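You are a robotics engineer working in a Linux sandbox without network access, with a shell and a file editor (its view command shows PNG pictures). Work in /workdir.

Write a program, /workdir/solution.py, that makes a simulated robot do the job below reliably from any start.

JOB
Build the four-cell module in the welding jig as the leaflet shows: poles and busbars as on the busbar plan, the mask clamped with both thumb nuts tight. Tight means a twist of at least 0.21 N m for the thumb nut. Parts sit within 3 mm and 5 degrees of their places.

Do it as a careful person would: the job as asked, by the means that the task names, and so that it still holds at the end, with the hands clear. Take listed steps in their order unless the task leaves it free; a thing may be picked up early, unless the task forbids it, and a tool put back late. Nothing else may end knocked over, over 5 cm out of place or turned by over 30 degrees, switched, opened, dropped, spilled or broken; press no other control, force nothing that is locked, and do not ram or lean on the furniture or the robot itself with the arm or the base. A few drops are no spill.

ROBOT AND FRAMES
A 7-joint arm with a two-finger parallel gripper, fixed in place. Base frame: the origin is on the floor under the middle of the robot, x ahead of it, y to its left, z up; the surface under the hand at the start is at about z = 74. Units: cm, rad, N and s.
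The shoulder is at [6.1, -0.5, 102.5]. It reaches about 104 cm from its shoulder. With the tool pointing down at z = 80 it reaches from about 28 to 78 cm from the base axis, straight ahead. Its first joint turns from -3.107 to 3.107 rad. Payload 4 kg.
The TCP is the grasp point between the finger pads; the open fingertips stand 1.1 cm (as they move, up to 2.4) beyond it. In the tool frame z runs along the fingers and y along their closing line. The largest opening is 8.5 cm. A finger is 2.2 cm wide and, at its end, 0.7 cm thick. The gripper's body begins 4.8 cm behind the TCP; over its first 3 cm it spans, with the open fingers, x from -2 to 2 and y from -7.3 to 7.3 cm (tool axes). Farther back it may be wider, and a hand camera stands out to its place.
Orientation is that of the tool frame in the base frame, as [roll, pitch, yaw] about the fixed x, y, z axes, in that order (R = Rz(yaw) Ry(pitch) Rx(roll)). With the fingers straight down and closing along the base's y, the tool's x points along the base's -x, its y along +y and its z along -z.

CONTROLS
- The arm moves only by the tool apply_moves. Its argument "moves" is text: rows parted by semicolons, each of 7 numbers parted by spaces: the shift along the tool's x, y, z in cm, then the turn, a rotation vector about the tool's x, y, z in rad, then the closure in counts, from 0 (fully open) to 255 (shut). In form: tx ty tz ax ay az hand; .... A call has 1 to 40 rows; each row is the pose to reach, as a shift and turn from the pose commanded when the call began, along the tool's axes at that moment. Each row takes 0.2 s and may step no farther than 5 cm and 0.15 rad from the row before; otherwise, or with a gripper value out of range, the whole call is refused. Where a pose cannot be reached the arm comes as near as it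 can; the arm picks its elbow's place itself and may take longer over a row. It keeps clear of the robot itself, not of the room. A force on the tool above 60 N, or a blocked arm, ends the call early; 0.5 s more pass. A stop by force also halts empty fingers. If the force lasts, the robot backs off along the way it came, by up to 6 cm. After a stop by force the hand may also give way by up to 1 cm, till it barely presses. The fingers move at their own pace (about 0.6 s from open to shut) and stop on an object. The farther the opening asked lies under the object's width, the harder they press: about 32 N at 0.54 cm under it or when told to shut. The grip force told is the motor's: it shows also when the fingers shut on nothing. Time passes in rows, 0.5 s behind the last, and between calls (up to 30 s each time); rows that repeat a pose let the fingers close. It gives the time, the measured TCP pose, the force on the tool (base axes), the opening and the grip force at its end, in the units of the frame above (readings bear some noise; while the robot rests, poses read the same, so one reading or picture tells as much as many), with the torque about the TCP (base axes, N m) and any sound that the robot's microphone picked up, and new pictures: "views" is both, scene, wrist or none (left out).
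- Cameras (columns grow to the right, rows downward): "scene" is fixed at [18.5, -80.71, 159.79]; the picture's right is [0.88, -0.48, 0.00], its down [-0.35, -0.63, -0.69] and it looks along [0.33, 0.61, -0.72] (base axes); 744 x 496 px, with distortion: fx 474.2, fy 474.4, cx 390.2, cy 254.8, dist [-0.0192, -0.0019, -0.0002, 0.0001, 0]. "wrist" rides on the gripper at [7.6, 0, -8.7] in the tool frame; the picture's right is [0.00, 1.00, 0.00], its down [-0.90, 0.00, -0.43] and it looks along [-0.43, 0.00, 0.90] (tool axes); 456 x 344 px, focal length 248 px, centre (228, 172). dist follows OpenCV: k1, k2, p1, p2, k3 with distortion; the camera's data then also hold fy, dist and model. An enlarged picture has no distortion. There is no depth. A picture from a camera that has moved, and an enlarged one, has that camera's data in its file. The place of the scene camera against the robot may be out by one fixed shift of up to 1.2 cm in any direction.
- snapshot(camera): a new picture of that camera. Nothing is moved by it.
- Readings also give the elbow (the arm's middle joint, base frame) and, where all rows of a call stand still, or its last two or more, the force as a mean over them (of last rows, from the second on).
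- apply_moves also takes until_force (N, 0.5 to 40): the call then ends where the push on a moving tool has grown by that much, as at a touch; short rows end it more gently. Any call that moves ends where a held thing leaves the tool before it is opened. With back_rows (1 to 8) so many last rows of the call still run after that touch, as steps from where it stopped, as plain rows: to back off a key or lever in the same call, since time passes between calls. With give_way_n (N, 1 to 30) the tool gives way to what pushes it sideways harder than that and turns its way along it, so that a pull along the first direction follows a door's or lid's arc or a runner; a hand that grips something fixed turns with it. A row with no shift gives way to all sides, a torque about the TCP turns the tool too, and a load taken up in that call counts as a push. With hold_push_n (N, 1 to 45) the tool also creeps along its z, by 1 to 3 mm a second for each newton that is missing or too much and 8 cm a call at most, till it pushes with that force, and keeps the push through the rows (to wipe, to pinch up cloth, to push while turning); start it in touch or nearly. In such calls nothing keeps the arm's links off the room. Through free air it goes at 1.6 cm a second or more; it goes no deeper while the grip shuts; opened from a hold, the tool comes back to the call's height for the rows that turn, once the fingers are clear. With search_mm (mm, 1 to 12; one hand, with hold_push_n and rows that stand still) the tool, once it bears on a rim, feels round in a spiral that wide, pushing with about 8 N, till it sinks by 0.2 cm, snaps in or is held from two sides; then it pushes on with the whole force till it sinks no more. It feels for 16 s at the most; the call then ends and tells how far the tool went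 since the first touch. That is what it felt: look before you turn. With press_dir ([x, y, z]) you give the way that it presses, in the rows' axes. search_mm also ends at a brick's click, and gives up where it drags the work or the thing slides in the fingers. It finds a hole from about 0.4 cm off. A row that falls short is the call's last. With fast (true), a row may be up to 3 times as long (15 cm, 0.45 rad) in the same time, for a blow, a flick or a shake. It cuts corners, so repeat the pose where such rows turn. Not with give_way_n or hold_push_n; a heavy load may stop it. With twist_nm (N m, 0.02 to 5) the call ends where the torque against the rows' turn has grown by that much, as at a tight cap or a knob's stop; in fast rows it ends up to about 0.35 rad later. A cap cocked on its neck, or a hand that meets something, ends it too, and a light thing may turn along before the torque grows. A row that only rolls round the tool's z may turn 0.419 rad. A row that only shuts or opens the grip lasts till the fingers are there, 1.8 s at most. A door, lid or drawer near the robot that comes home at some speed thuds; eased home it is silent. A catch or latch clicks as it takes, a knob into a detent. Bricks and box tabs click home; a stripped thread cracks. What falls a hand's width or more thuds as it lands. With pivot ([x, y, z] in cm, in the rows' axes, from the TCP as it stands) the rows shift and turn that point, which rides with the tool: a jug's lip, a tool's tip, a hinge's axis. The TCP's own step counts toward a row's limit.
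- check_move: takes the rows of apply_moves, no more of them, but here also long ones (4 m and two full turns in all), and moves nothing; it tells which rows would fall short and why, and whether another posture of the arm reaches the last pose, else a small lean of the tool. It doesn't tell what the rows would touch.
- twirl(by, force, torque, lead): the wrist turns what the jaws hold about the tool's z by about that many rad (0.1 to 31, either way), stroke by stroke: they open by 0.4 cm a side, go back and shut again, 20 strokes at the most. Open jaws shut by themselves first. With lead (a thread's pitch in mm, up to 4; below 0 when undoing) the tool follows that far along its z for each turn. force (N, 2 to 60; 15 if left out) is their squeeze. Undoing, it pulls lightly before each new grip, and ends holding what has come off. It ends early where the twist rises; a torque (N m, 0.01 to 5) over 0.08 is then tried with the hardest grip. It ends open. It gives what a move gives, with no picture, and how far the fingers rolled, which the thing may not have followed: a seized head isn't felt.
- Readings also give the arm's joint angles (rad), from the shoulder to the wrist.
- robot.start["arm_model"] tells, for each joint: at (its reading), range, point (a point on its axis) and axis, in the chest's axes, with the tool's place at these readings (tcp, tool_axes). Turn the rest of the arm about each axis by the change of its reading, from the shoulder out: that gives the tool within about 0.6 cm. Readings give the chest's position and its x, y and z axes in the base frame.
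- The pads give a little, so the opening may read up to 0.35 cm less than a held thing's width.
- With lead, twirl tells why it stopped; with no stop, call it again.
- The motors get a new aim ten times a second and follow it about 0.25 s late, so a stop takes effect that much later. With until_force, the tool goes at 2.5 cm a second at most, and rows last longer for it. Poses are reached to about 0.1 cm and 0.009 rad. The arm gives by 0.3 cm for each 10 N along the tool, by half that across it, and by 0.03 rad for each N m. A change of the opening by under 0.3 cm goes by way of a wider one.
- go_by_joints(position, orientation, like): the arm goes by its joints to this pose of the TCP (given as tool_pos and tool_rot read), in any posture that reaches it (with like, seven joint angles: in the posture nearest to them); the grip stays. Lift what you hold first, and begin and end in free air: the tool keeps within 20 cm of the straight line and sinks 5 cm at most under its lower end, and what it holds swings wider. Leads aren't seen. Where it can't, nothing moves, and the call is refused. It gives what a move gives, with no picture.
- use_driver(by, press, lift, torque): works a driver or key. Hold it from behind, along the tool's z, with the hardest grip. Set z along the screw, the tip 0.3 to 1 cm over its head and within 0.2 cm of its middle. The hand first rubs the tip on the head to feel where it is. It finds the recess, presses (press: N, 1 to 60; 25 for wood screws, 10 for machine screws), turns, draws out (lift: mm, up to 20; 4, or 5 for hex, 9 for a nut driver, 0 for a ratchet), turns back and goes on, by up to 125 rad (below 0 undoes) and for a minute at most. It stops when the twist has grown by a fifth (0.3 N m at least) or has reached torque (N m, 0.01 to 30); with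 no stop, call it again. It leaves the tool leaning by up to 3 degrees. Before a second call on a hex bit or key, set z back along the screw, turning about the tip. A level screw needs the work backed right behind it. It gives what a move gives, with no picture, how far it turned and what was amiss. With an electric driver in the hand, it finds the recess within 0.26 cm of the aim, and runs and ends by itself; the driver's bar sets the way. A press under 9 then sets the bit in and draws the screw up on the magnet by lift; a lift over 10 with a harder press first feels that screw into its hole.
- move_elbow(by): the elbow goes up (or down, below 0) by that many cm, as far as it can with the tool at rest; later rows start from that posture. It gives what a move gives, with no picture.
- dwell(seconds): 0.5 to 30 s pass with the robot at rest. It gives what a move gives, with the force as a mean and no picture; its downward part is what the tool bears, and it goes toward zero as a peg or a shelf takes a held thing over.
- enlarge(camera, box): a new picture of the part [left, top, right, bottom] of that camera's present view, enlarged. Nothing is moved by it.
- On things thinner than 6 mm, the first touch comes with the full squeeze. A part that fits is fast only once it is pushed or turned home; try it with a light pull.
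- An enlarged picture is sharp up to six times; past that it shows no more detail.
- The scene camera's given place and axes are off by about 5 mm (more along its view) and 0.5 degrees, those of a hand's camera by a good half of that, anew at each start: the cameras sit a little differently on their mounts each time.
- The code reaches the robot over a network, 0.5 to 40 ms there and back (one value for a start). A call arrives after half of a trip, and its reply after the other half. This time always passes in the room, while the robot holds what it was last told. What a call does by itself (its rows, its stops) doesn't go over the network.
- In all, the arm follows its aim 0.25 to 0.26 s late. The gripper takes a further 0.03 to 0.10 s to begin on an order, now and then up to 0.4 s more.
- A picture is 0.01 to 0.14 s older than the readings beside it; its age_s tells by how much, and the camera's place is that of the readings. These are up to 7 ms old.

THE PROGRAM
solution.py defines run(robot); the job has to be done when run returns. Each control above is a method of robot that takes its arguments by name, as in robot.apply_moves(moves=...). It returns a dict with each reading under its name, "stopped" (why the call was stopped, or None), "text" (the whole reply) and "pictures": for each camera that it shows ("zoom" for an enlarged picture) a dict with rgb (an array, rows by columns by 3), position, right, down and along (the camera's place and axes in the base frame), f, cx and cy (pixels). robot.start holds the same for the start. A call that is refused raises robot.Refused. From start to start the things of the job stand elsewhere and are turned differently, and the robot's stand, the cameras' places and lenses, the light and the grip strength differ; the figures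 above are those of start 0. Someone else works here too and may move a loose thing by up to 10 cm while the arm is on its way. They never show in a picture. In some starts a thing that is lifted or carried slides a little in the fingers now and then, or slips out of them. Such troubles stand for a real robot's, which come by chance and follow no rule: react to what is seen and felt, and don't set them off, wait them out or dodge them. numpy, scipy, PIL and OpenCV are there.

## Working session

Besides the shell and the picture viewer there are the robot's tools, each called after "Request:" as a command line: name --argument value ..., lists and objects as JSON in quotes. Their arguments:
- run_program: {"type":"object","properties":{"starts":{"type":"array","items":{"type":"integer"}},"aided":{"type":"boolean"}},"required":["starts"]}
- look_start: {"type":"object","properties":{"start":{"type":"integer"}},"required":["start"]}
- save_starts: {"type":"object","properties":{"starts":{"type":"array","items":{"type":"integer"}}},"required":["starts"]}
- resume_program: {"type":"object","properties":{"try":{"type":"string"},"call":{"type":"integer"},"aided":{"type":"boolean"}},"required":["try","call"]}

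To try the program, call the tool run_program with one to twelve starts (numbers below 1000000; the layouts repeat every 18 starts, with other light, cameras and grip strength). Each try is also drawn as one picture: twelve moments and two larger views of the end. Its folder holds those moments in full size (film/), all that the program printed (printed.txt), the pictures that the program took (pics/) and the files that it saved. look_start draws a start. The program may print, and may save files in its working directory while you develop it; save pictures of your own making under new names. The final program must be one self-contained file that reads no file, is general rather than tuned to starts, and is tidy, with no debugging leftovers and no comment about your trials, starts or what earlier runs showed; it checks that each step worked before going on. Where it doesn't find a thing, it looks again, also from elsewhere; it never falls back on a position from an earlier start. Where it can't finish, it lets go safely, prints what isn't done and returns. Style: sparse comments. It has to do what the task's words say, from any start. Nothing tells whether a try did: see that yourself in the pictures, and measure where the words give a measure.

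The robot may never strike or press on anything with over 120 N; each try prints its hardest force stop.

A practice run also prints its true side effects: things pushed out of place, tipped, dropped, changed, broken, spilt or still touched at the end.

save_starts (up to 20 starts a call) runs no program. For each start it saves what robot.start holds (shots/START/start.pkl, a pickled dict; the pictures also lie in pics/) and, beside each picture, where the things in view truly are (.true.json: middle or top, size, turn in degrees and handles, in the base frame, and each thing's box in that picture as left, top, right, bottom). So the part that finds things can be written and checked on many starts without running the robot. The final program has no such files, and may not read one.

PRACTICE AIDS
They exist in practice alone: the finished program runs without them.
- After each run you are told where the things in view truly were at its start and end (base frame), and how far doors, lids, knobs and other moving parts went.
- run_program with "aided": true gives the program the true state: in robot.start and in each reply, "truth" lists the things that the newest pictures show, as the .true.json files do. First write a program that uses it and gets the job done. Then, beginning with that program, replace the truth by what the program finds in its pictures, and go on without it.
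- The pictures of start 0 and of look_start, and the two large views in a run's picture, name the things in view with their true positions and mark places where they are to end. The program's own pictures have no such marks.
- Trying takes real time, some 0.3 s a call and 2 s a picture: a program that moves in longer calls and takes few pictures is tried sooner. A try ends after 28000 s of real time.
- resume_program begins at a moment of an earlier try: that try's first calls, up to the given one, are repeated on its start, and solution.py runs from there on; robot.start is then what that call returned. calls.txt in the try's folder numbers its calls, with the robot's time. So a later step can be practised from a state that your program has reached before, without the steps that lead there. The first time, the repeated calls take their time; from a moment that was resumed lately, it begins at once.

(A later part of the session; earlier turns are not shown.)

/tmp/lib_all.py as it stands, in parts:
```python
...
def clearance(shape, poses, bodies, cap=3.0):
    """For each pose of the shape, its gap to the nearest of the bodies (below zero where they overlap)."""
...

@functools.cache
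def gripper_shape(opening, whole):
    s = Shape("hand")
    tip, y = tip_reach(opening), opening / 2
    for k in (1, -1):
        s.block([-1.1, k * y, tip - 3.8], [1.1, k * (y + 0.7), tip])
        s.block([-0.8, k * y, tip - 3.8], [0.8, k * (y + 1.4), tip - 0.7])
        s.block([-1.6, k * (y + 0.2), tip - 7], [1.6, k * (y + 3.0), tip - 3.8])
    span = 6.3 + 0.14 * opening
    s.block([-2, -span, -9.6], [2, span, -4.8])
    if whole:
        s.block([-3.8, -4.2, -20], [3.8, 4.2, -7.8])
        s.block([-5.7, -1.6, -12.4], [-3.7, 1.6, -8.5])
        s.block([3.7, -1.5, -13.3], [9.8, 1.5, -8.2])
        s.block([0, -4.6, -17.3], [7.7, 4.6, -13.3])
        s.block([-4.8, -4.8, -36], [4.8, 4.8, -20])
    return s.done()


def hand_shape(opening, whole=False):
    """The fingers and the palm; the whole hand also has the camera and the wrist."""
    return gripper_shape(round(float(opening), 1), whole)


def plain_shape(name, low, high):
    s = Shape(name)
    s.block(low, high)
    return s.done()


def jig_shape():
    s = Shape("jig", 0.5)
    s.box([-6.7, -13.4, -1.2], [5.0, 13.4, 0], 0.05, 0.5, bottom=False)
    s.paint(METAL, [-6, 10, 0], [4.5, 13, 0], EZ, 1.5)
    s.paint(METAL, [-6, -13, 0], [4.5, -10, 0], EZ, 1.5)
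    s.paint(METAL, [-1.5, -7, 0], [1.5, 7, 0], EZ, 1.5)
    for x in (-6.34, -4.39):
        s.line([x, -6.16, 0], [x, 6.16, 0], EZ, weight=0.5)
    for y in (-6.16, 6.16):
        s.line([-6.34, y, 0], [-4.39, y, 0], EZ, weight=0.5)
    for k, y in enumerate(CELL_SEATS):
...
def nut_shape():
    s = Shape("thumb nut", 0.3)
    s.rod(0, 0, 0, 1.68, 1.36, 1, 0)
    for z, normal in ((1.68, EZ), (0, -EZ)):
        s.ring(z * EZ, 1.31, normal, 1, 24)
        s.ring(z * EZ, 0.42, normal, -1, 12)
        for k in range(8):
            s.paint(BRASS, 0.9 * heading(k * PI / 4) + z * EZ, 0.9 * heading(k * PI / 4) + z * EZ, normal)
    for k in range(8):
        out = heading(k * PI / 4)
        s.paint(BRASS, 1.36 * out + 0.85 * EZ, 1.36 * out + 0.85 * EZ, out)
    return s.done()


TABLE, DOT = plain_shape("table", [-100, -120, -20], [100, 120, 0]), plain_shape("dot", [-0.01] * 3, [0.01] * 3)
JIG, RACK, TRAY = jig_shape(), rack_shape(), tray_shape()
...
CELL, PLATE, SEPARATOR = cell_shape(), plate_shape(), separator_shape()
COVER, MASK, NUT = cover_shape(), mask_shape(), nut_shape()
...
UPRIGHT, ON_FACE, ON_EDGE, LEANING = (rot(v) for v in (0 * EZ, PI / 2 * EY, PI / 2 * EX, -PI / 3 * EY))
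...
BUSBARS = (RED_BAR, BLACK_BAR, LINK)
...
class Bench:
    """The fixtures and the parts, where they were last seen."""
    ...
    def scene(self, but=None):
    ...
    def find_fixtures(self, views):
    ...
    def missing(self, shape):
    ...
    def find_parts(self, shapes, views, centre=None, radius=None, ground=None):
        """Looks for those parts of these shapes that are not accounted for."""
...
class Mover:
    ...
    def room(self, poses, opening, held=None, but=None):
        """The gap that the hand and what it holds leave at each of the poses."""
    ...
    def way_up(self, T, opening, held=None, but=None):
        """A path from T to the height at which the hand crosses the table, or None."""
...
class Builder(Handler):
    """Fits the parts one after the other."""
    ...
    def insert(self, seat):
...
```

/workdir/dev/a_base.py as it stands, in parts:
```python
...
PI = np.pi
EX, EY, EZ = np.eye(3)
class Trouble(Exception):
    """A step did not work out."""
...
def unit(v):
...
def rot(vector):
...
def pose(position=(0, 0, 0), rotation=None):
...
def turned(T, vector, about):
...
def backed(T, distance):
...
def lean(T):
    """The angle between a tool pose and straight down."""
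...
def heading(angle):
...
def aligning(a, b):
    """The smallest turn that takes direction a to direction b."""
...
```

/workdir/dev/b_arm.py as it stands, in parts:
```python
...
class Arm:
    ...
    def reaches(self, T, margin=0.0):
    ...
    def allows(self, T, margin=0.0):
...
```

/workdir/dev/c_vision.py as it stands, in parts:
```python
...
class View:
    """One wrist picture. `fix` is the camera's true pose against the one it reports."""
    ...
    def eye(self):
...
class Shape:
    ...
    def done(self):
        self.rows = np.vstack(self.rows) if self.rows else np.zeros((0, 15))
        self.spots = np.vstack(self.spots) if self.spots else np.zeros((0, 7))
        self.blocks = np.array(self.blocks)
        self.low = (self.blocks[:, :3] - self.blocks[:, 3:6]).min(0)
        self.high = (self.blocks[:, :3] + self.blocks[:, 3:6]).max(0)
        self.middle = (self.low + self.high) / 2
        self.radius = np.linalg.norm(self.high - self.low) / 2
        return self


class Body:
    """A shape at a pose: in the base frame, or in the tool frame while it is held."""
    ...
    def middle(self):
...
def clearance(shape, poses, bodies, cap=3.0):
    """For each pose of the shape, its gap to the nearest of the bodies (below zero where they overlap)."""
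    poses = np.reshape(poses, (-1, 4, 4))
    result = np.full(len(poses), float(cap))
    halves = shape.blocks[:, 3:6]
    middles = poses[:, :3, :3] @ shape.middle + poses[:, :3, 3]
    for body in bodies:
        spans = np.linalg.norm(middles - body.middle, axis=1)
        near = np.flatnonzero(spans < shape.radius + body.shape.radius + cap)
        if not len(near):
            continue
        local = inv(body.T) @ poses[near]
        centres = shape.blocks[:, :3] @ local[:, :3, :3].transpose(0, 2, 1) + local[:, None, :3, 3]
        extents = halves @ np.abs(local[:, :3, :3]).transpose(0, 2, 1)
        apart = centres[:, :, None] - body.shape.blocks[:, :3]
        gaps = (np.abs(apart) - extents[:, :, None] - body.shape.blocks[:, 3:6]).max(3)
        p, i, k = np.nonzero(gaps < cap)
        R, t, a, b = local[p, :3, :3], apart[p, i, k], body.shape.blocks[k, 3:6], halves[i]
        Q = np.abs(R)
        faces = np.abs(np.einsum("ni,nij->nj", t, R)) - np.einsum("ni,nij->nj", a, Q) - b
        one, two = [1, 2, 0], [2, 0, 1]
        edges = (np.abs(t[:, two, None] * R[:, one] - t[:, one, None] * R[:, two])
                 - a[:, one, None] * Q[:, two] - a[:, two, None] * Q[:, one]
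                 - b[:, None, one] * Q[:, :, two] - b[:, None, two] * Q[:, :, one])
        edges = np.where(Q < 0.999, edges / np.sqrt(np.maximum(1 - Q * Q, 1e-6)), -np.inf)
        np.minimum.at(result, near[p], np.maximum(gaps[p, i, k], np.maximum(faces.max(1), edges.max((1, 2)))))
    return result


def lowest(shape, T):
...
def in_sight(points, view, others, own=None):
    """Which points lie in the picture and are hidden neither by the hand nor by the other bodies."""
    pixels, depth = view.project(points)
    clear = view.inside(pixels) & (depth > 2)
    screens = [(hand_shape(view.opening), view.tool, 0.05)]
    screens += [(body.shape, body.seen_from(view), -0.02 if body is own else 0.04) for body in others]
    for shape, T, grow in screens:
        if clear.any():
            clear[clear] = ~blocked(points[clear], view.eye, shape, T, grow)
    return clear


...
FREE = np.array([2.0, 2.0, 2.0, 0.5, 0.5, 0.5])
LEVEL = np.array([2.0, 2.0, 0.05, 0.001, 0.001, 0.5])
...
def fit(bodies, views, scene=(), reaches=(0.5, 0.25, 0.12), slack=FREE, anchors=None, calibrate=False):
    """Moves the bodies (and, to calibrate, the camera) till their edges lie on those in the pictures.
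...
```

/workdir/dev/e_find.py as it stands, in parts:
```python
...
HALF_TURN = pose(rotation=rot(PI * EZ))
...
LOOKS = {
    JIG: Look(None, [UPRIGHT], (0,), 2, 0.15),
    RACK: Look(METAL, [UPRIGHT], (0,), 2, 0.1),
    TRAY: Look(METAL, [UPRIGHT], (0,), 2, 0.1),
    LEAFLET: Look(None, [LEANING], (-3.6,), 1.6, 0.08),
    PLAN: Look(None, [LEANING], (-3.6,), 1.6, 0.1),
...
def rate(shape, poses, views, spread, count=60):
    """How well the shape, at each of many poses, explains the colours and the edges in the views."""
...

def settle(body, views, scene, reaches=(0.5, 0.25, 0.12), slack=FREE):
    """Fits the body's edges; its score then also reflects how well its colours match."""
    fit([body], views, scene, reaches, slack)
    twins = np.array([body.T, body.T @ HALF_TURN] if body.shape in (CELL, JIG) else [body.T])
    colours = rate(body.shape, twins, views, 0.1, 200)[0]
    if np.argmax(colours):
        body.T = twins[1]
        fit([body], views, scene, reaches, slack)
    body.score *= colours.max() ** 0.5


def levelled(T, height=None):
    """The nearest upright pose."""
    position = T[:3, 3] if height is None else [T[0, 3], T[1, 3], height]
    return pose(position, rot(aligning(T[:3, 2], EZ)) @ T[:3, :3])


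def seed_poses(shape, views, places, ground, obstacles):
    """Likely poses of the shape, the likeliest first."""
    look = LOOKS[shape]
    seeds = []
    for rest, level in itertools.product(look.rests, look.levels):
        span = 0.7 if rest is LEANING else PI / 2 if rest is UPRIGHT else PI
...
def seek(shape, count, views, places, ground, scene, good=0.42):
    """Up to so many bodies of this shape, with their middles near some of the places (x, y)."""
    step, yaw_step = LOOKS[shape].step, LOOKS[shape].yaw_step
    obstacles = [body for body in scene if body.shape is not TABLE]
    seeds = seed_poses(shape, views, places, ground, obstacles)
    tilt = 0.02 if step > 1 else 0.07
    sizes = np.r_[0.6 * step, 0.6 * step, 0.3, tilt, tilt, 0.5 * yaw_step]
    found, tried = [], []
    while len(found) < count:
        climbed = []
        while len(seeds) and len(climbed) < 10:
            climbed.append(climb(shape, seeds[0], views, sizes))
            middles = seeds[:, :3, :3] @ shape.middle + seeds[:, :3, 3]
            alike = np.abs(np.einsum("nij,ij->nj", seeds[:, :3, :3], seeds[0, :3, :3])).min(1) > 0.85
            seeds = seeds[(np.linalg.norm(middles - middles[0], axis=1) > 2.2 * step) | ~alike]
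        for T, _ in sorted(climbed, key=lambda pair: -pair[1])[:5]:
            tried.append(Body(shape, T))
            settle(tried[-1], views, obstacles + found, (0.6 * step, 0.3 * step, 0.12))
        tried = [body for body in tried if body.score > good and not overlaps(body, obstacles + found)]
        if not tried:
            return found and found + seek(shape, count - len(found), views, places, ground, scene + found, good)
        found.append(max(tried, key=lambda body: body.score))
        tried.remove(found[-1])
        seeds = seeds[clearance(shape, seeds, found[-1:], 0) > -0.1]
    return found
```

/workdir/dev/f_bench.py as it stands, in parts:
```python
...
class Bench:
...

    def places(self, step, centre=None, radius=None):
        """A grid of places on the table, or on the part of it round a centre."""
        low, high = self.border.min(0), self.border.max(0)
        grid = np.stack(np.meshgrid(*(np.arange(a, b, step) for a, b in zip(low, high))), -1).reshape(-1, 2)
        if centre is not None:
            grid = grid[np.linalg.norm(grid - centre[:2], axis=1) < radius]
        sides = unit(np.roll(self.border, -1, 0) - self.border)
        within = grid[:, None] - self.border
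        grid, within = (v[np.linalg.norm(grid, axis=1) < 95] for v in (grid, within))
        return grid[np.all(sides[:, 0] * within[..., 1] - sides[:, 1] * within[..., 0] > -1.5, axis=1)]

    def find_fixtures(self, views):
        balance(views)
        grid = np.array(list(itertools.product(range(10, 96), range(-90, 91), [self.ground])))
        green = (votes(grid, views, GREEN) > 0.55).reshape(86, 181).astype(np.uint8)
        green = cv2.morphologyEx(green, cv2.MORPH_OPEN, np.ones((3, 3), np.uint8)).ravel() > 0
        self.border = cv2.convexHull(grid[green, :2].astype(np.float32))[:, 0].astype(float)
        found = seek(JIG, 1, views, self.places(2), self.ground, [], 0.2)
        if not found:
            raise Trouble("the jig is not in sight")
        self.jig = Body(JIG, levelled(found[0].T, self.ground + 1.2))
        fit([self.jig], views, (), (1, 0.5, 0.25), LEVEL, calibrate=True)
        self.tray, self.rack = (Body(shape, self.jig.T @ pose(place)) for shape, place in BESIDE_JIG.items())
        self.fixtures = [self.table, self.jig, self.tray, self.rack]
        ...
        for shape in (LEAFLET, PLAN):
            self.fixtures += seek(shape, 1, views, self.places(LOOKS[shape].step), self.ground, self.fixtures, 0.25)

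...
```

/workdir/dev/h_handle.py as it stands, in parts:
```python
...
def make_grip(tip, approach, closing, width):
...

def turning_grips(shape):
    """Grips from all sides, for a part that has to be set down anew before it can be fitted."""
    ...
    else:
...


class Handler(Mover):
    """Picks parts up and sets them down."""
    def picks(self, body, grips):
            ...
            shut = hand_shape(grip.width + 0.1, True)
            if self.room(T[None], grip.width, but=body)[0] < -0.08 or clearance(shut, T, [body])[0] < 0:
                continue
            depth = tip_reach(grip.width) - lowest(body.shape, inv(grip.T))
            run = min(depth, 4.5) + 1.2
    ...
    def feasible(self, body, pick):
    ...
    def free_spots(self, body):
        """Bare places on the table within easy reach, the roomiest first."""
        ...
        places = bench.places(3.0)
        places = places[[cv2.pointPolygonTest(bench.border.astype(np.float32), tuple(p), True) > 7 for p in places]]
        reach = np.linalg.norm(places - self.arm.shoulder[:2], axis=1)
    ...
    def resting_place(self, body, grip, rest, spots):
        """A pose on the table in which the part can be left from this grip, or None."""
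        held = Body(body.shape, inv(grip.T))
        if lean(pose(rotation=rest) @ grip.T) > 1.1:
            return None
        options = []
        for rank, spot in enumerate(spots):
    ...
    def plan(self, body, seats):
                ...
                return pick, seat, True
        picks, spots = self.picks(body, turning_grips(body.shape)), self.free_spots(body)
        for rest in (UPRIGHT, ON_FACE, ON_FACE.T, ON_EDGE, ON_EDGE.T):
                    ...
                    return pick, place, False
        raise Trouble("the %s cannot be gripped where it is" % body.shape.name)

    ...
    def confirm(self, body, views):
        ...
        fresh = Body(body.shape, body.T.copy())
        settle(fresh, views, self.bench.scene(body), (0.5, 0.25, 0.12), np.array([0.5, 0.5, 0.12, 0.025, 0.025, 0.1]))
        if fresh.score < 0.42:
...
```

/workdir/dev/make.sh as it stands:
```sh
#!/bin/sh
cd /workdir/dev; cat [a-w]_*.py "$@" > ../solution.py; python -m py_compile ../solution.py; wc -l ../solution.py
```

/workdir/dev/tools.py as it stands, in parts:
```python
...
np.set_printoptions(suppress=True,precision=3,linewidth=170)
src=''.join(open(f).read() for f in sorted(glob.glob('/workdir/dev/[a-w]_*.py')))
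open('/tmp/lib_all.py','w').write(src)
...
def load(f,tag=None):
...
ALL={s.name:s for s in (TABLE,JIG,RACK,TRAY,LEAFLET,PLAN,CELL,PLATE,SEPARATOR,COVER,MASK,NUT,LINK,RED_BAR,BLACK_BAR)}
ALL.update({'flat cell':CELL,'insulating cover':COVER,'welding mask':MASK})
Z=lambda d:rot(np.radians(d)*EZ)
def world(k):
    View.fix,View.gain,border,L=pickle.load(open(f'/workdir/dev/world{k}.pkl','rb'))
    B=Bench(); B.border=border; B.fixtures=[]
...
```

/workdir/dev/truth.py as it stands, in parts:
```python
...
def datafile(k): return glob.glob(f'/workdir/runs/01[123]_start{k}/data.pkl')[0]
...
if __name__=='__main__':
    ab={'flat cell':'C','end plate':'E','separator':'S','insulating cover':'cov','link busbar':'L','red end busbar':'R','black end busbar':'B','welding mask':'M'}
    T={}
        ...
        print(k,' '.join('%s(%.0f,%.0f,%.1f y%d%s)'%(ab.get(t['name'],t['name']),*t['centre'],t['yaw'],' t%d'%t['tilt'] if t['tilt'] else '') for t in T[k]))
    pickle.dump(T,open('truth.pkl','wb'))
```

```bash
cd /workdir/dev; wc -l [a-z]_*.py; python - <<'E'
s=open('e_find.py').read()
a=s.index('def settle'); b=s.index('def levelled')
s=s[:a]+'''def settle(body, views, scene, reaches=(0.5, 0.25, 0.12), slack=FREE):
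    """Fits the body's edges, level if that does as well; its score then also reflects its colours."""
    shape = body.shape
    fit([body], views, scene, reaches, slack)
    if shape in (CELL, JIG) and np.argmax(rate(shape, np.array([body.T, body.T @ HALF_TURN]), views, 0.1, 200)[0]):
        body.T = body.T @ HALF_TURN
        fit([body], views, scene, reaches[1:], slack)
    k = np.argmax(np.abs(body.T[2, :3]))
    tilt = aligning(body.T[:3, k] * np.sign(body.T[2, k]), EZ)
    if np.linalg.norm(tilt) < min(0.9 / shape.radius, 0.4) and (shape, k) != (SEPARATOR, 2):
        level = Body(shape, turned(body.T, tilt, body.middle))
        tops = [other.T[2, 3] + rise for other in scene if other.shape in (TABLE, JIG, RACK, TRAY)
                for rise in ((0, 1) if other.shape is TRAY else (0,))]
        drop = min([top - lowest(shape, level.T) for top in tops] + [1], key=abs)
        level.T[2, 3] += drop * (abs(drop) < 0.4)
        fit([level], views, [other for other in scene if other is not body], reaches[1:], LEVEL)
        if level.score > body.score - 0.04:
            body.T, body.score = level.T, level.score
    body.score *= rate(shape, body.T[None], views, 0.1, 200)[0][0] ** 0.5


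'''+s[b:]
s=s.replace("settle(tried[-1], views, obstacles + found,","settle(tried[-1], views, scene + found,")
open('e_find.py','w').write(s)
s=open('c_vision.py').read()
s=s.replace("for body in others]\n","for body in others\n                if body.shape is not TABLE]\n")
open('c_vision.py','w').write(s)
s=open('h_handle.py').read()
s=s.replace("(0.5, 0.25, 0.12), np.array([0.5, 0.5, 0.12, 0.025, 0.025, 0.1]))","(0.5, 0.25, 0.12), np.array([0.5, 0.5, 0.15, 0.06, 0.06, 0.1]))")
open('h_handle.py','w').write(s)
E
cat > find_all.py <<'E'
import sys,time; sys.path.insert(0,'/workdir/dev')
from tools import *
from truth import datafile
TR=pickle.load(open('truth.pkl','rb'))
SH={'flat cell':CELL,'end plate':PLATE,'insulating cover':COVER,'separator':SEPARATOR,'welding mask':MASK,'thumb nut':NUT}
for k in map(int,sys.argv[1:]):
    View.fix=np.eye(4); vs=load(datafile(k),'survey')
    s=[t for t in TR[k] if t['name']=='separator']; s=max(s,key=lambda t:t['centre'][1])['centre']
    J=np.array([s[0]-3.5,s[1]-28.7,75.2])
    B=Bench(); t=time.time(); B.find_fixtures(vs)
    line='%d '%k+' '.join('%s %.2f'%(b.shape.name[:4],b.score) for b in B.fixtures[1:])
    for name,sh in SH.items():
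        if sh is SEPARATOR: B.find_parts([sh],vs,B.rack.middle,13)
        B.find_parts([sh],vs); bs=[b for b in B.loose if b.shape is sh]
        tr=[x for x in TR[k] if x['name']==name]; out=[]
        for b in bs:
            d=[np.linalg.norm(b.middle-x['centre']) for x in tr]+[99]; i=np.argmin(d); tl=np.degrees(np.arccos(np.clip(b.T[2,2],-1,1)))
            ok=d[i]<.5 and abs(tl-tr[i]['tilt'])<4
            out.append('%.2f%s'%(b.score,('t%d'%tl if tl>1 else '') if sh is NUT else '' if ok else ':#%d(%.1f,t%d/%d)'%(i,d[i],tl,tr[i]['tilt']) if d[i]<3 else str(b.middle.round(0).astype(int)).replace(' ',',')))
        line+=' | %s %s'%(sh.name[:3],' '.join(out)+' MISS'*B.missing(sh))
    print(line,'%.0fs'%(time.time()-t),flush=True)
    pickle.dump((View.fix,View.gain,B.border,[(b.shape.name,b.T,b.score) for b in B.scene()]),open(f'/workdir/dev/world{k}.pkl','wb'))
E
export OMP_NUM_THREADS=1 OPENBLAS_NUM_THREADS=1; (timeout 570 python find_all.py 9 11 13 1 2 5 0 3 4  > /tmp/o1 2>&1 & sleep 1; timeout 570 python find_all.py 15 17 7 12 14 6 8 10 16 > /tmp/o2 2>&1; wait); cat /tmp/o1 /tmp/o2
```

```text
  106 a_base.py
  147 b_arm.py
  339 c_vision.py
  222 d_shapes.py
  247 e_find.py
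   69 f_bench.py
  153 g_move.py
  230 h_handle.py
  108 i_job.py
   47 x_data.py
   21 x_data2.py
   12 x_data3.py
   85 x_dev.py
 1786 total
9 jig 0.68 tray 0.86 rack 0.68 leaf 0.82 plan 0.76 | cel 0.69 0.69 0.65 0.64 | end 0.72 0.68 | cov 0.66 | sep 0.62 0.61 0.61 | mas 0.70 | thu 0.69 0.62 68s
11 jig 0.68 tray 0.94 rack 0.66 leaf 0.71 plan 0.45 | cel 0.67 0.63 0.59 0.58 | end 0.76 0.66 | cov 0.60 | sep 0.59 0.57 0.55 | mas 0.73 | thu 0.72 0.60 69s
13 jig 0.72 tray 0.93 rack 0.68 leaf 0.73 plan 0.83 | cel 0.78 0.70 0.65 0.60 | end 0.68 0.64 | cov 0.69 | sep 0.64 0.57 0.56 | mas 0.82 | thu 0.73 0.68 47s
1 jig 0.73 tray 0.81 rack 0.65 leaf 0.67 | cel 0.72 0.72 0.63 0.59 | end 0.83 0.82 | cov 0.66 | sep 0.64 0.63 0.62 | mas 0.80 | thu 0.71 0.73 46s
2 jig 0.70 tray 0.88 rack 0.72 leaf 0.76 plan 0.88 | cel 0.72 0.71 0.68 0.48 | end 0.61 0.61 | cov 0.68 | sep 0.64 0.59 0.58 | mas 0.76 | thu 0.63 0.60 53s
5 jig 0.58 tray 0.78 rack 0.63 leaf 0.78 plan 0.82 | cel 0.64 0.61 0.54 0.49 | end 0.67 0.62 | cov 0.58 | sep 0.51 0.50 0.50 | mas 0.67 | thu 0.73 0.60 49s
0 jig 0.65 tray 0.92 rack 0.64 leaf 0.70 plan 0.86 | cel 0.61 0.60 0.57 0.56 | end 0.70 0.70 | cov 0.62 | sep 0.60 0.58 0.57 | mas 0.73 | thu 0.72 0.61 47s
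3 jig 0.70 tray 0.82 rack 0.64 leaf 0.77 plan 0.84 | cel 0.75 0.73 0.61 0.54 | end 0.66 0.56 | cov 0.74 | sep 0.62 0.59 0.56 | mas 0.67 | thu 0.77 0.45t47 46s
4 jig 0.72 tray 0.72 rack 0.69 leaf 0.76 plan 0.36 | cel 0.75 0.74 0.66 0.63 | end 0.71 0.69 | cov 0.74 | sep 0.62 0.59 0.59 | mas 0.79 | thu 0.73 0.67 48s
15 jig 0.68 tray 0.91 rack 0.66 leaf 0.73 plan 0.58 | cel 0.68 0.61 0.60 0.58 | end 0.70 0.69 | cov 0.70 | sep 0.58 0.58 0.65 | mas 0.77 | thu 0.73 0.64 66s
17 jig 0.72 tray 0.76 rack 0.68 leaf 0.70 plan 0.81 | cel 0.70 0.69 0.64 0.58 | end 0.71 0.61 | cov 0.68 | sep 0.58 0.63 0.68 | mas 0.77 | thu 0.66 0.62 71s
7 jig 0.69 tray 0.75 rack 0.68 leaf 0.78 plan 0.44 | cel 0.66 0.65 0.64 0.57 | end 0.73 0.70 | cov 0.70 | sep 0.62 0.62 0.62 | mas 0.79 | thu 0.62t48 0.59 45s
12 jig 0.68 tray 0.79 rack 0.65 leaf 0.82 plan 0.76 | cel 0.69 0.62 0.62 0.61 | end 0.73 0.66 | cov 0.72 | sep 0.64 0.64 0.61 | mas 0.74 | thu 0.72 0.65t6 44s
14 jig 0.72 tray 0.91 rack 0.65 leaf 0.83 plan 0.83 | cel 0.71 0.66 0.61 0.60 | end 0.70 0.66 | cov 0.74 | sep 0.66 0.73 0.61 | mas 0.76:#0(0.2,t4/0) | thu 0.74 0.72 50s
6 jig 0.67 tray 0.96 rack 0.67 leaf 0.84 plan 0.74 | cel 0.63 0.60 0.60 0.59 | end 0.71 0.69 | cov 0.63 | sep 0.62 0.60 0.66 | mas 0.77 | thu 0.73 0.63 48s
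8 jig 0.67 tray 0.77 rack 0.60 leaf 0.71 plan 0.34 | cel 0.60 0.59 0.51 0.50 | end 0.70 0.63 | cov 0.61 | sep 0.60 0.59 0.57 | mas 0.69 | thu 0.66 0.62 49s
10 jig 0.68 tray 0.81 rack 0.65 leaf 0.70 plan 0.86 | cel 0.78 0.59 0.52 0.50 | end 0.59 0.57 | cov 0.63 | sep 0.62 0.61 0.60 | mas 0.75 | thu 0.63 0.65 47s
16 jig 0.73 tray 0.83 rack 0.66 leaf 0.79 plan 0.36 | cel 0.72 0.66 0.64 0.61 | end 0.76 0.73 | cov 0.75 | sep 0.63 0.65 0.62 | mas 0.73 | thu 0.72 MISS 45s
```

```bash
cd /workdir/dev; python - <<'E'
s=open('e_find.py').read()
s=s.replace('''            alike = np.abs(np.einsum("nij,ij->nj", seeds[:, :3, :3], seeds[0, :3, :3])).min(1) > 0.85
''','''            alike = np.abs(np.einsum("nij,ij->nj", seeds[:, :3, :3], seeds[0, :3, :3]))[:, 2 * (shape is NUT):].min(1) > 0.85
''')
open('e_find.py','w').write(s)
s=open('f_bench.py').read()
a=s.index("    def places"); b=s.index("    def find_fixtures")
s=s[:a]+'''    def inset(self, places):
        """How far within the table's border each place lies."""
        sides = unit(np.roll(self.border, -1, 0) - self.border)
        within = places[:, None] - self.border
        return np.min(sides[:, 0] * within[..., 1] - sides[:, 1] * within[..., 0], axis=1)

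    def places(self, step, centre=None, radius=None, beyond=1.5):
        """A grid of places on the table, or on the part of it round a centre."""
        low, high = self.border.min(0) - beyond, self.border.max(0) + beyond
        grid = np.stack(np.meshgrid(*(np.arange(a, b, step) for a, b in zip(low, high))), -1).reshape(-1, 2)
        if centre is None:
            centre, radius = np.zeros(2), 93 + beyond
        grid = grid[np.linalg.norm(grid - centre[:2], axis=1) < radius]
        return grid[self.inset(grid) > -beyond]

'''+s[b:]
s=s.replace('''            self.fixtures += seek(shape, 1, views, self.places(LOOKS[shape].step), self.ground, self.fixtures, 0.25)''','''            places = self.places(LOOKS[shape].step, beyond=20)
            places = places[places[:, 0] > self.jig.T[0, 3] + 10]
            self.fixtures += seek(shape, 1, views, places, self.ground, self.fixtures, 0.3)''')
open('f_bench.py','w').write(s)
s=open('h_handle.py').read()
s=s.replace("places = places[[cv2.pointPolygonTest(bench.border.astype(np.float32), tuple(p), True) > 7 for p in places]]","places = places[bench.inset(places) > 9]")
open('h_handle.py','w').write(s)
E
export OMP_NUM_THREADS=1 OPENBLAS_NUM_THREADS=1; (timeout 570 python find_all.py 1 3 4 11  > /tmp/o1 2>&1 & sleep 1; timeout 570 python find_all.py 16 8 7 15 > /tmp/o2 2>&1; wait); cat /tmp/o1 /tmp/o2
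cp /tmp/t.py plan_all.py; (python plan_all.py 0 1 2 3 4 5 6 7 8 > /tmp/o1 2>&1 & sleep 1; python plan_all.py 9 10 11 12 13 14 15 16 17 > /tmp/o2 2>&1; wait); cat /tmp/o1 /tmp/o2 | grep -v "lean 0.2./0.20"
```

```text
1 jig 0.73 tray 0.81 rack 0.65 leaf 0.82 plan 0.64 | cel 0.72 0.72 0.63 0.59 | end 0.83 0.82 | cov 0.66 | sep 0.64 0.66 0.62 | mas 0.80 | thu 0.73 0.70 49s
3 jig 0.70 tray 0.82 rack 0.64 leaf 0.77 plan 0.84 | cel 0.75 0.77 0.61 0.54 | end 0.66 0.56 | cov 0.73 | sep 0.62 0.59 0.56 | mas 0.67 | thu 0.78 0.68 63s
4 jig 0.72 tray 0.72 rack 0.69 leaf 0.76 plan 0.75 | cel 0.75 0.74 0.66 0.63 | end 0.71 0.69 | cov 0.74 | sep 0.62 0.58 0.51:#1(0.5,t0/2) | mas 0.79 | thu 0.73 0.67 50s
11 jig 0.68 tray 0.94 rack 0.66 leaf 0.71 plan 0.81 | cel 0.67 0.63 0.59 0.58 | end 0.76 0.66 | cov 0.64 | sep 0.57 0.60 0.60 | mas 0.73 | thu 0.72 0.59 50s
16 jig 0.73 tray 0.83 rack 0.66 leaf 0.79 plan 0.85 | cel 0.72 0.66 0.64 0.61 | end 0.76 0.73 | cov 0.75 | sep 0.63 0.65 0.66 | mas 0.76 | thu 0.72 0.69 50s
8 jig 0.67 tray 0.77 rack 0.60 leaf 0.71 plan 0.86 | cel 0.60 0.59 0.51 MISS | end 0.70 0.62 | cov 0.60 | sep 0.62 0.59 0.57 | mas 0.67 | thu 0.67 0.61 67s
7 jig 0.69 tray 0.75 rack 0.68 leaf 0.78 plan 0.89 | cel 0.66 0.64 0.64 0.57 | end 0.73 0.70 | cov 0.70 | sep 0.62 0.59 0.63 | mas 0.79 | thu 0.62t48 0.58 47s
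15 jig 0.68 tray 0.91 rack 0.66 leaf 0.79 plan 0.67 | cel 0.68 0.61 0.60 0.58 | end 0.70 0.69 | cov 0.69 | sep 0.59 0.62 0.62 | mas 0.77 | thu 0.72 0.64 51s
1 [ 72.391 -40.919  75.56 ] the mask cannot be gripped where it is
1 thumb nut [ 43. -47.  75.] True open 3.3/2.7 lean 0.00/0.00 merit 0.91  1.0 0.1s
2 thumb nut [ 27. -38.  75.] False open 4.9/2.7 lean 0.00/0.00 merit 1.63 [32. 44. 74.] 1.0 2.0s
3 end plate [36. 22. 75.] False open 8.4/6.2 lean 0.79/0.79 merit 1.98 [42. 34. 74.] 1.0 2.2s
3 cover [ 55. -46.  76.] True open 6.9/5.4 lean 0.02/0.00 merit 0.77  1.0 0.2s
3 mask [ 62. -46.  76.] True open 6.4/5.4 lean 0.00/0.00 merit 1.23  1.0 0.1s
4 cell [46. 34. 75.] False open 7.6/5.4 lean 0.59/0.98 merit 2.22 [40. 34. 74.] 1.0 1.7s
5 cell [40. 38. 75.] False open 7.6/5.4 lean 0.79/0.79 merit 1.93 [42. 40. 74.] 1.0 2.5s
5 [ 67.507 -44.295  75.326] the mask cannot be gripped where it is
6 cell [51. 42. 75.] False open 7.6/5.4 lean 0.00/0.00 merit 2.57 [47. 47. 75.] 0.0 1.0s
6 [61.874 43.747 75.042] the end plate cannot be gripped where it is
7 thumb nut [ 49. -50.  75.] False open 4.9/2.7 lean 0.27/0.59 merit 2.01 [ 42. -16.  74.] 1.0 1.4s
8 mask [ 72. -32.  75.] False open 7.6/5.4 lean 0.63/0.59 merit 2.07 [46. 50. 74.] 1.0 0.3s
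9 [ 68.84  -25.226  75.401] the mask cannot be gripped where it is
9 thumb nut [ 74. -44.  75.] False open 4.9/2.7 lean 0.39/0.39 merit 1.80 [48. 44. 74.] 1.0 1.2s
10 cell [51.  6. 76.] False open 7.6/5.4 lean 0.19/0.20 merit 2.50 [52. 50. 75.] 0.0 2.2s
10 mask [ 73. -35.  75.] False open 7.6/5.4 lean 0.36/0.39 merit 2.39 [48. 46. 74.] 1.0 0.4s
11 cell [76. 11. 80.] False open 7.6/5.4 lean 0.00/0.00 merit 2.63 [ 46. -16.  74.] 1.0 3.0s
11 [ 74.546 -26.703  74.905] the mask cannot be gripped where it is
11 thumb nut [ 42. -40.  75.] False open 4.9/2.7 lean 0.00/0.00 merit 1.62 [ 46. -16.  74.] 1.0 2.4s
12 cell [30. 34. 77.] False open 4.9/2.7 lean 0.79/0.79 merit 1.96 [ 38. -52.  74.] 1.0 3.5s
12 cover [ 50. -31.  76.] True open 6.9/5.4 lean 0.00/0.00 merit 0.76  1.0 0.1s
12 mask [ 57. -32.  76.] True open 6.4/5.4 lean 0.00/0.00 merit 1.40  1.0 0.1s
12 thumb nut [ 67. -35.  75.] False open 4.9/2.7 lean 0.11/0.00 merit 1.74 [ 38. -52.  74.] 1.0 2.3s
14 cell [44. 48. 77.] False open 4.9/2.7 lean 0.00/0.00 merit 2.54 [32. 56. 77.] 0.0 2.1s
14 cell [40. 10. 78.] False open 4.9/2.7 lean 0.59/0.59 merit 2.21 [62.  2. 77.] 0.0 1.5s
15 [ 68.01  -51.205  75.341] the mask cannot be gripped where it is
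16 [77.153 34.902 75.323] the cell cannot be gripped where it is
16 end plate [43. 47. 75.] False open 8.4/6.2 lean 0.79/0.79 merit 1.91 [46. 50. 74.] 1.0 2.2s
16 cover [ 60. -31.  76.] True open 6.9/5.4 lean 0.00/0.00 merit 0.76  1.0 0.2s
16 mask [ 67. -31.  76.] True open 6.4/5.4 lean 0.00/0.00 merit 1.39  1.0 0.2s
16 thumb nut [ 42. -26.  75.] True open 3.7/2.7 lean 0.00/0.00 merit 1.50  1.0 0.1s
17 end plate [25. 10. 80.] False open 4.6/2.4 lean 0.00/0.00 merit 2.55 [38. 34. 74.] 1.0 2.4s
```

```bash
cd /workdir/dev; python - <<'E'
s=open('h_handle.py').read()
a=s.index("def turning_grips"); b=s.index("class Handler")
s=s[:a]+'''@functools.cache
def turning_grips(shape):
    """Grips from all sides, for a part that has to be set down anew before it can be fitted."""
    size = shape.high - shape.low
    if shape is NUT:
        holds = [(heading(angle), size[0], 0.84 * EZ) for angle in np.arange(0, PI, PI / 12)]
        holds.append((EZ, size[2], 0.84 * EZ))
    elif shape in BUSBARS:
        holds = [(EX, size[0], 0.1 * EZ), (EY, size[1], 0.45 * EZ)]
    elif shape in (COVER, MASK):
        holds = [(EY, size[1], np.array([x, 0, shape.blocks[0, 2]])) for x in (0, 3, -3)]
    else:
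        holds = [(axis, axis @ size, height * EZ) for axis in (EX, EY) for height in (8.6, 7.0, 5.5)]
    grips = []
    for (closing, width, centre), side, beyond in itertools.product(holds, (1, -1), (1.2, 0.7, 0.3, 0.0)):
        for angle in np.arange(0, 2 * PI - 0.01, PI / 16):
            approach = rot(angle * closing) @ (EX if closing[2] else -EZ)
            grips.append(make_grip(centre + beyond * approach, approach, side * closing, width))
    return grips


@functools.cache
def skew_grips(shape):
    """Grips on two opposite edges of a part that lies flat and is too far off for the hand to stand square."""
    if shape not in (COVER, MASK, CELL, PLATE):
        return []
    centre, half = shape.blocks[0, :3], shape.blocks[0, 3:6]
    along, through = (EX, EZ) if shape in (COVER, MASK) else (EZ, EX)
    grips = []
    for skew, angle, shift, face in itertools.product((0.12, -0.12, 0.23, -0.23, 0.34, -0.34), np.arange(-3, 4) * 0.25,
                                                      (0, 2.5, -2.5), (1, -1)):
        closing = rot(skew * along) @ EY
        approach = rot(skew * along) @ rot(angle * EY) @ (face * through)
        edge = np.sign(closing) * half * (1 - along)
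        depth = abs(edge @ approach) / np.cos(angle) ** 2
        for bite, side in itertools.product((0.9, 0.45), (1, -1)):
            grips.append(make_grip(centre + shift * along + (depth + bite) * approach, approach, side * closing,
                                   2 * edge @ closing))
    return grips


'''+s[b:]
a=s.index("        picks, spots = self.picks"); b=s.index('        raise Trouble("the %s cannot be gripped')
s=s[:a]+'''        spots = self.free_spots(body)
        rests = [UPRIGHT, ON_EDGE, ON_EDGE.T]
        if body.shape in (CELL, PLATE, SEPARATOR):
            rests[1:1] = ON_FACE, ON_FACE.T
        for grips in (turning_grips, skew_grips):
            picks = self.picks(body, grips(body.shape))
            for rest in rests:
                leans = [lean(pose(rotation=rest) @ pick.grip.T) for pick in picks]
                ranked = sorted((angle ** 2 - pick.merit, i) for i, (angle, pick) in enumerate(zip(leans, picks)) if angle < 1.1)
                for pick in (picks[i] for _, i in ranked[:40]):
                    place = self.resting_place(body, pick.grip, rest, spots)
                    if place is not None and self.feasible(body, pick):
                        return pick, place, False
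'''+s[b:]
s=s.replace('''        if lean(pose(rotation=rest) @ grip.T) > 1.1:
            return None
''','')
open('h_handle.py','w').write(s)
E
cat > /tmp/t.py <<'E'
import sys,time; sys.path.insert(0,'/workdir/dev')
from tools import *
class R: pass
print([[round(b.T[2,3]-74,2) for b in world(k).loose if b.shape is NUT] for k in range(18)])
for k,sh,p in [(9,MASK,(69,-25)),(11,MASK,(74,-27)),(6,PLATE,(62,44)),(16,CELL,(77,35)),(1,MASK,(72,-41)),(5,MASK,(67,-44)),(15,MASK,(68,-51)),(11,NUT,(42,-40))]:
    r=R(); r.start=pickle.load(open(f'/workdir/shots/{k}/start.pkl','rb'))
    m=Builder(r); m.bench=world(k)
    b=min([b for b in m.bench.loose if b.shape is sh],key=lambda b:np.linalg.norm(b.middle[:2]-p))
    print(k,sh.name,b.T[:3,3],'up',b.T[:3,2],[(o.shape.name,round(clearance(sh,b.T,[o],9)[0],1)) for o in m.bench.scene(b) if clearance(sh,b.T,[o],9)[0]<9])
    for nm,g in (('fit',fitting_grips),('turn',turning_grips),('skew',skew_grips)):
        G=g(sh); a=[x for x in G if lean(b.T@x.T)<1.1 and m.arm.allows(b.T@x.T,.3)]; pk=m.picks(b,G)
        print('   ',nm,len(a),len(pk),sum(m.way_up(backed(b.T@x.grip.T,x.run),x.opening) is not None for x in pk[:20]),sum(m.feasible(b,x) for x in pk[:20]))
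E
python /tmp/t.py
```

```text
[[np.float64(0.01), np.float64(-0.02)], [np.float64(-0.0), np.float64(0.0)], [np.float64(0.01), np.float64(-0.0)], [np.float64(-0.01), np.float64(-0.01)], [np.float64(-0.01), np.float64(-0.0)], [np.float64(-0.02), np.float64(-0.02)], [np.float64(-0.0), np.float64(-0.0)], [np.float64(0.47), np.float64(-0.02)], [np.float64(-0.02), np.float64(-0.02)], [np.float64(0.01), np.float64(-0.02)], [np.float64(-0.02), np.float64(-0.02)], [np.float64(-0.01), np.float64(-0.01)], [np.float64(0.0), np.float64(-0.25)], [np.float64(-0.02), np.float64(-0.01)], [np.float64(-0.02), np.float64(-0.02)], [np.float64(0.78), np.float64(-0.02)], [np.float64(-0.0), np.float64(-0.03)], [np.float64(0.0), np.float64(-0.0)]]
9 mask [ 68.709 -25.217  74.46 ] up [ 0.138 -0.009  0.99 ] [('table', np.float64(-0.1)), ('jig', np.float64(6.7)), ('tray', np.float64(-0.0)), ('leaflet', np.float64(4.1)), ('cover', np.float64(5.2)), ('thumb nut', np.float64(6.7))]
    fit 10 0 0 0
    turn 62 8 0 0
    skew 248 108 20 20
11 mask [ 74.546 -26.703  73.955] up [0. 0. 1.] [('table', np.float64(-0.0)), ('jig', np.float64(5.7)), ('tray', np.float64(0.9)), ('leaflet', np.float64(5.0)), ('plan', np.float64(2.9))]
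    fit 0 0 0 0
    turn 120 89 20 20
    skew 194 31 20 20
6 end plate [55.905 44.358 75.051] up [ 0.995 -0.102 -0.002] [('table', np.float64(-0.3)), ('rack', np.float64(4.9)), ('cell', np.float64(0.1)), ('end plate', np.float64(6.4))]
    fit 0 0 0 0
    turn 128 54 20 20
    skew 220 0 0 0
16 cell [71.832 37.675 75.323] up [ 0.887 -0.462 -0.   ] [('table', np.float64(-0.0)), ('rack', np.float64(1.0)), ('leaflet', np.float64(0.6)), ('separator', np.float64(7.8))]
    fit 0 0 0 0
    turn 80 39 20 20
    skew 134 0 0 0
1 mask [ 72.256 -40.92   74.619] up [0.143 0.001 0.99 ] [('table', np.float64(-0.0)), ('jig', np.float64(8.6)), ('tray', np.float64(0.0)), ('leaflet', np.float64(8.0)), ('plan', np.float64(8.0)), ('cover', np.float64(4.1))]
    fit 0 0 0 0
    turn 0 0 0 0
    skew 44 0 0 0
5 mask [ 67.276 -44.286  74.405] up [ 0.243 -0.01   0.97 ] [('table', np.float64(-0.1)), ('jig', np.float64(7.6)), ('tray', np.float64(-0.1)), ('plan', np.float64(4.7)), ('cover', np.float64(7.4))]
    fit 0 0 0 0
    turn 48 17 17 17
    skew 92 28 20 20
15 mask [ 67.813 -51.177  74.412] up [ 0.207 -0.029  0.978] [('table', np.float64(-0.0)), ('tray', np.float64(-0.1)), ('leaflet', np.float64(5.4)), ('cover', np.float64(8.2))]
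    fit 0 0 0 0
    turn 0 0 0 0
    skew 42 0 0 0
11 thumb nut [ 42.361 -40.373  73.993] up [-0.  0.  1.] [('table', np.float64(-0.0)), ('tray', np.float64(-0.4)), ('thumb nut', np.float64(6.0))]
    fit 21 0 0 0
    turn 765 13 12 12
    skew 0 0 0 0
```

```bash
cd /workdir/dev; python - <<'E'
s=open('c_vision.py').read()
s=s.replace("halves = shape.blocks[:, 3:6]\n    middles","halves = shape.halves\n    middles")
s=s.replace("extents[:, :, None] - body.shape.blocks[:, 3:6])","extents[:, :, None] - body.shape.halves)")
s=s.replace("body.shape.blocks[k, 3:6], halves[i]","body.shape.halves[k], halves[i]")
s=s.replace('''        self.low = (self''','''        self.halves = self.blocks[:, 3:6] * (1 - self.blocks[:, 6:] * [0.18, 0.18, 0])
        self.low = (self''')
open('c_vision.py','w').write(s)
s=open('h_handle.py').read()
s=s.replace('''            if self.room(T[None], grip.width, but=body)[0] < -0.08 or clearance(shut, T, [body])[0] < 0:
                continue
''','''            if self.room(T[None], grip.width, but=body)[0] < -0.08:
                continue
            if body.shape is not NUT and clearance(shut, T, [body])[0] < 0:
                continue
''')
open('h_handle.py','w').write(s)
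E
./make.sh x_dev.py
```

```text
1750 ../solution.py
```

Request:
run_program --starts '[2,7,13]'

```text
start 2: the program ran to its end; ended at 219 s after 109 calls; force stops 0; side effects: none; picture: runs/014_start2/film.png
truly, at the start (base frame, cm): flat cell middle [61.7, 30.3, 80.0], turned 27.0 degrees; flat cell middle [62.1, 13.7, 80.0], turned 111.0 degrees; flat cell middle [26.7, 21.6, 80.0], turned 115.0 degrees; flat cell middle [27.8, 31.2, 80.0], turned 136.0 degrees; end plate middle [27.5, 14.0, 80.0], turned -15.0 degrees; end plate middle [29.9, 4.4, 80.0], turned 63.0 degrees; separator middle [49.5, 22.7, 79.7], turned -90.0 degrees; separator middle [49.5, 18.9, 79.7], turned -90.0 degrees; separator middle [49.5, 15.1, 79.7], turned -90.0 degrees; insulating cover middle [44.5, -36.5, 76.0], turned -90.0 degrees; link busbar middle [38.0, -28.8, 76.4], turned -94.0 degrees; link busbar middle [38.5, -36.5, 76.4], turned -90.0 degrees; link busbar middle [38.6, -43.9, 76.4], turned -92.0 degrees; red end busbar middle [33.5, -29.0, 76.4], turned -90.0 degrees; black end busbar middle [33.5, -36.5, 76.4], turned -90.0 degrees; welding mask middle [32.7, -12.7, 74.9], turned 119.0 degrees
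truly, at the end (base frame, cm): flat cell middle [61.7, 30.3, 80.0], turned 27.0 degrees; flat cell middle [62.1, 13.7, 80.0], turned 111.0 degrees; flat cell middle [26.7, 21.6, 80.0], turned 115.0 degrees; flat cell middle [27.8, 31.2, 80.0], turned 136.0 degrees; end plate middle [46.0, -13.2, 81.2], turned 90.0 degrees; end plate middle [46.0, 1.2, 81.2], turned -90.0 degrees; separator middle [49.5, 22.7, 79.7], turned -90.0 degrees; separator middle [49.5, 18.9, 79.7], turned -90.0 degrees; separator middle [49.5, 15.1, 79.7], turned -90.0 degrees; insulating cover middle [44.5, -36.5, 76.0], turned -90.0 degrees; link busbar middle [38.0, -28.8, 76.4], turned -94.0 degrees; link busbar middle [38.5, -36.5, 76.4], turned -90.0 degrees; link busbar middle [38.6, -43.9, 76.4], turned -92.0 degrees; red end busbar middle [33.5, -29.0, 76.4], turned -90.0 degrees; black end busbar middle [33.5, -36.5, 76.4], turned -90.0 degrees; welding mask middle [32.7, -12.7, 74.9], turned 119.0 degrees

                  ~~~~~~~~~^^^^^^^^^^^^^^^^^^^^^^^^^^^^^^^
  File "solution.py", line 1702, in new
    r = old(self, *a, **k)
  File "solution.py", line 1491, in take
    raise Trouble("the %s is no longer where it was" % body.shape.name)
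<run_path>.Trouble: the separator is no longer where it was

start 7: the program ran to its end; ended at 157 s after 61 calls; force stops 0; side effects: weld end is still touched; picture: runs/014_start7/film.png
truly, at the start (base frame, cm): flat cell middle [37.9, 21.8, 80.0], turned -175.0 degrees; flat cell middle [45.1, -2.6, 80.0], turned 177.0 degrees; flat cell middle [39.8, -3.3, 80.0], turned 176.0 degrees; flat cell middle [38.0, 41.4, 80.0], turned 39.0 degrees; end plate middle [72.0, 9.2, 80.0], turned -48.0 degrees; end plate middle [62.2, 44.7, 80.0], turned -126.0 degrees; separator middle [59.5, 22.7, 79.7], turned -90.0 degrees; separator middle [59.5, 18.9, 79.7], turned -90.0 degrees; separator middle [59.5, 15.1, 79.7], turned -90.0 degrees; insulating cover middle [54.5, -36.5, 76.0], turned -90.0 degrees; link busbar middle [48.5, -29.0, 76.4], turned -90.0 degrees; link busbar middle [48.5, -36.5, 76.4], turned -90.0 degrees; link busbar middle [48.5, -44.0, 76.4], turned -90.0 degrees; red end busbar middle [43.5, -29.0, 76.4], turned -90.0 degrees; black end busbar middle [43.5, -36.5, 76.4], turned -90.0 degrees; welding mask middle [63.8, -29.4, 75.7], turned 102.0 degrees
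truly, at the end (base frame, cm): flat cell middle [37.9, 21.8, 80.0], turned -175.0 degrees; flat cell middle [45.1, -2.6, 80.0], turned 177.0 degrees; flat cell middle [39.8, -3.3, 80.0], turned 176.0 degrees; flat cell middle [38.0, 41.4, 80.0], turned 39.0 degrees; end plate middle [56.0, 1.3, 85.6], turned -90.0 degrees; end plate middle [62.2, 44.7, 80.0], turned -126.0 degrees; separator middle [59.5, 22.7, 79.7], turned -90.0 degrees; separator middle [59.5, 18.9, 79.7], turned -90.0 degrees; separator middle [59.5, 15.1, 79.7], turned -90.0 degrees; insulating cover middle [54.5, -36.5, 76.0], turned -90.0 degrees; link busbar middle [48.5, -29.0, 76.4], turned -90.0 degrees; link busbar middle [48.5, -36.5, 76.4], turned -90.0 degrees; link busbar middle [48.5, -44.0, 76.4], turned -90.0 degrees; red end busbar middle [43.5, -29.0, 76.4], turned -90.0 degrees; black end busbar middle [43.5, -36.5, 76.4], turned -90.0 degrees; welding mask middle [63.8, -29.4, 75.7], turned 102.0 degrees
ne 1621, in insert
    view = self.measure_hold()
  File "solution.py", line 1702, in new
    r = old(self, *a, **k)
  File "solution.py", line 1537, in measure_hold
    raise Trouble("the %s is not seen in the fingers" % held.shape.name)
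<run_path>.Trouble: the end plate is not seen in the fingers

start 13: the program ran to its end; ended at 218 s after 109 calls; force stops 0; side effects: none; picture: runs/014_start13/film.png
truly, at the start (base frame, cm): flat cell middle [40.9, -17.9, 80.0], turned 15.0 degrees; flat cell middle [70.7, -5.3, 80.0], turned -177.0 degrees; flat cell middle [60.5, 32.9, 80.0], turned -104.0 degrees; flat cell middle [35.1, 3.0, 75.3], turned -64.0 degrees; end plate middle [71.1, 5.8, 80.0], turned 94.0 degrees; end plate middle [53.4, 13.3, 80.8], turned 180.0 degrees; separator middle [59.5, 12.7, 79.7], turned -90.0 degrees; separator middle [59.5, 8.9, 79.7], turned -90.0 degrees; separator middle [59.5, 5.1, 79.7], turned -90.0 degrees; insulating cover middle [55.6, -47.1, 76.0], turned -83.0 degrees; link busbar middle [48.4, -38.9, 76.4], turned -82.0 degrees; link busbar middle [48.5, -46.5, 76.4], turned -90.0 degrees; link busbar middle [48.5, -54.0, 76.4], turned -90.0 degrees; red end busbar middle [43.5, -39.0, 76.4], turned -90.0 degrees; black end busbar middle [43.5, -46.5, 76.4], turned -90.0 degrees; welding mask middle [34.6, -40.7, 74.9], turned -94.0 degrees
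truly, at the end (base frame, cm): flat cell middle [40.9, -17.9, 80.0], turned 15.0 degrees; flat cell middle [70.7, -5.3, 80.0], turned -177.0 degrees; flat cell middle [60.5, 32.9, 80.0], turned -104.0 degrees; flat cell middle [35.1, 3.0, 75.3], turned -64.0 degrees; end plate middle [56.0, -23.3, 81.2], turned 90.0 degrees; end plate middle [56.1, -8.7, 81.2], turned 90.0 degrees; separator middle [59.5, 12.7, 79.7], turned -90.0 degrees; separator middle [59.5, 8.9, 79.7], turned -90.0 degrees; separator middle [59.5, 5.1, 79.7], turned -90.0 degrees; insulating cover middle [55.6, -47.1, 76.0], turned -83.0 degrees; link busbar middle [48.4, -38.9, 76.4], turned -82.0 degrees; link busbar middle [48.5, -46.5, 76.4], turned -90.0 degrees; link busbar middle [48.5, -54.0, 76.4], turned -90.0 degrees; red end busbar middle [43.5, -39.0, 76.4], turned -90.0 degrees; black end busbar middle [43.5, -46.5, 76.4], turned -90.0 degrees; welding mask middle [34.6, -40.7, 74.9], turned -94.0 degrees

                  ~~~~~~~~~^^^^^^^^^^^^^^^^^^^^^^^^^^^^^^^
  File "solution.py", line 1702, in new
    r = old(self, *a, **k)
  File "solution.py", line 1491, in take
    raise Trouble("the %s is no longer where it was" % body.shape.name)
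<run_path>.Trouble: the separator is no longer where it was
```

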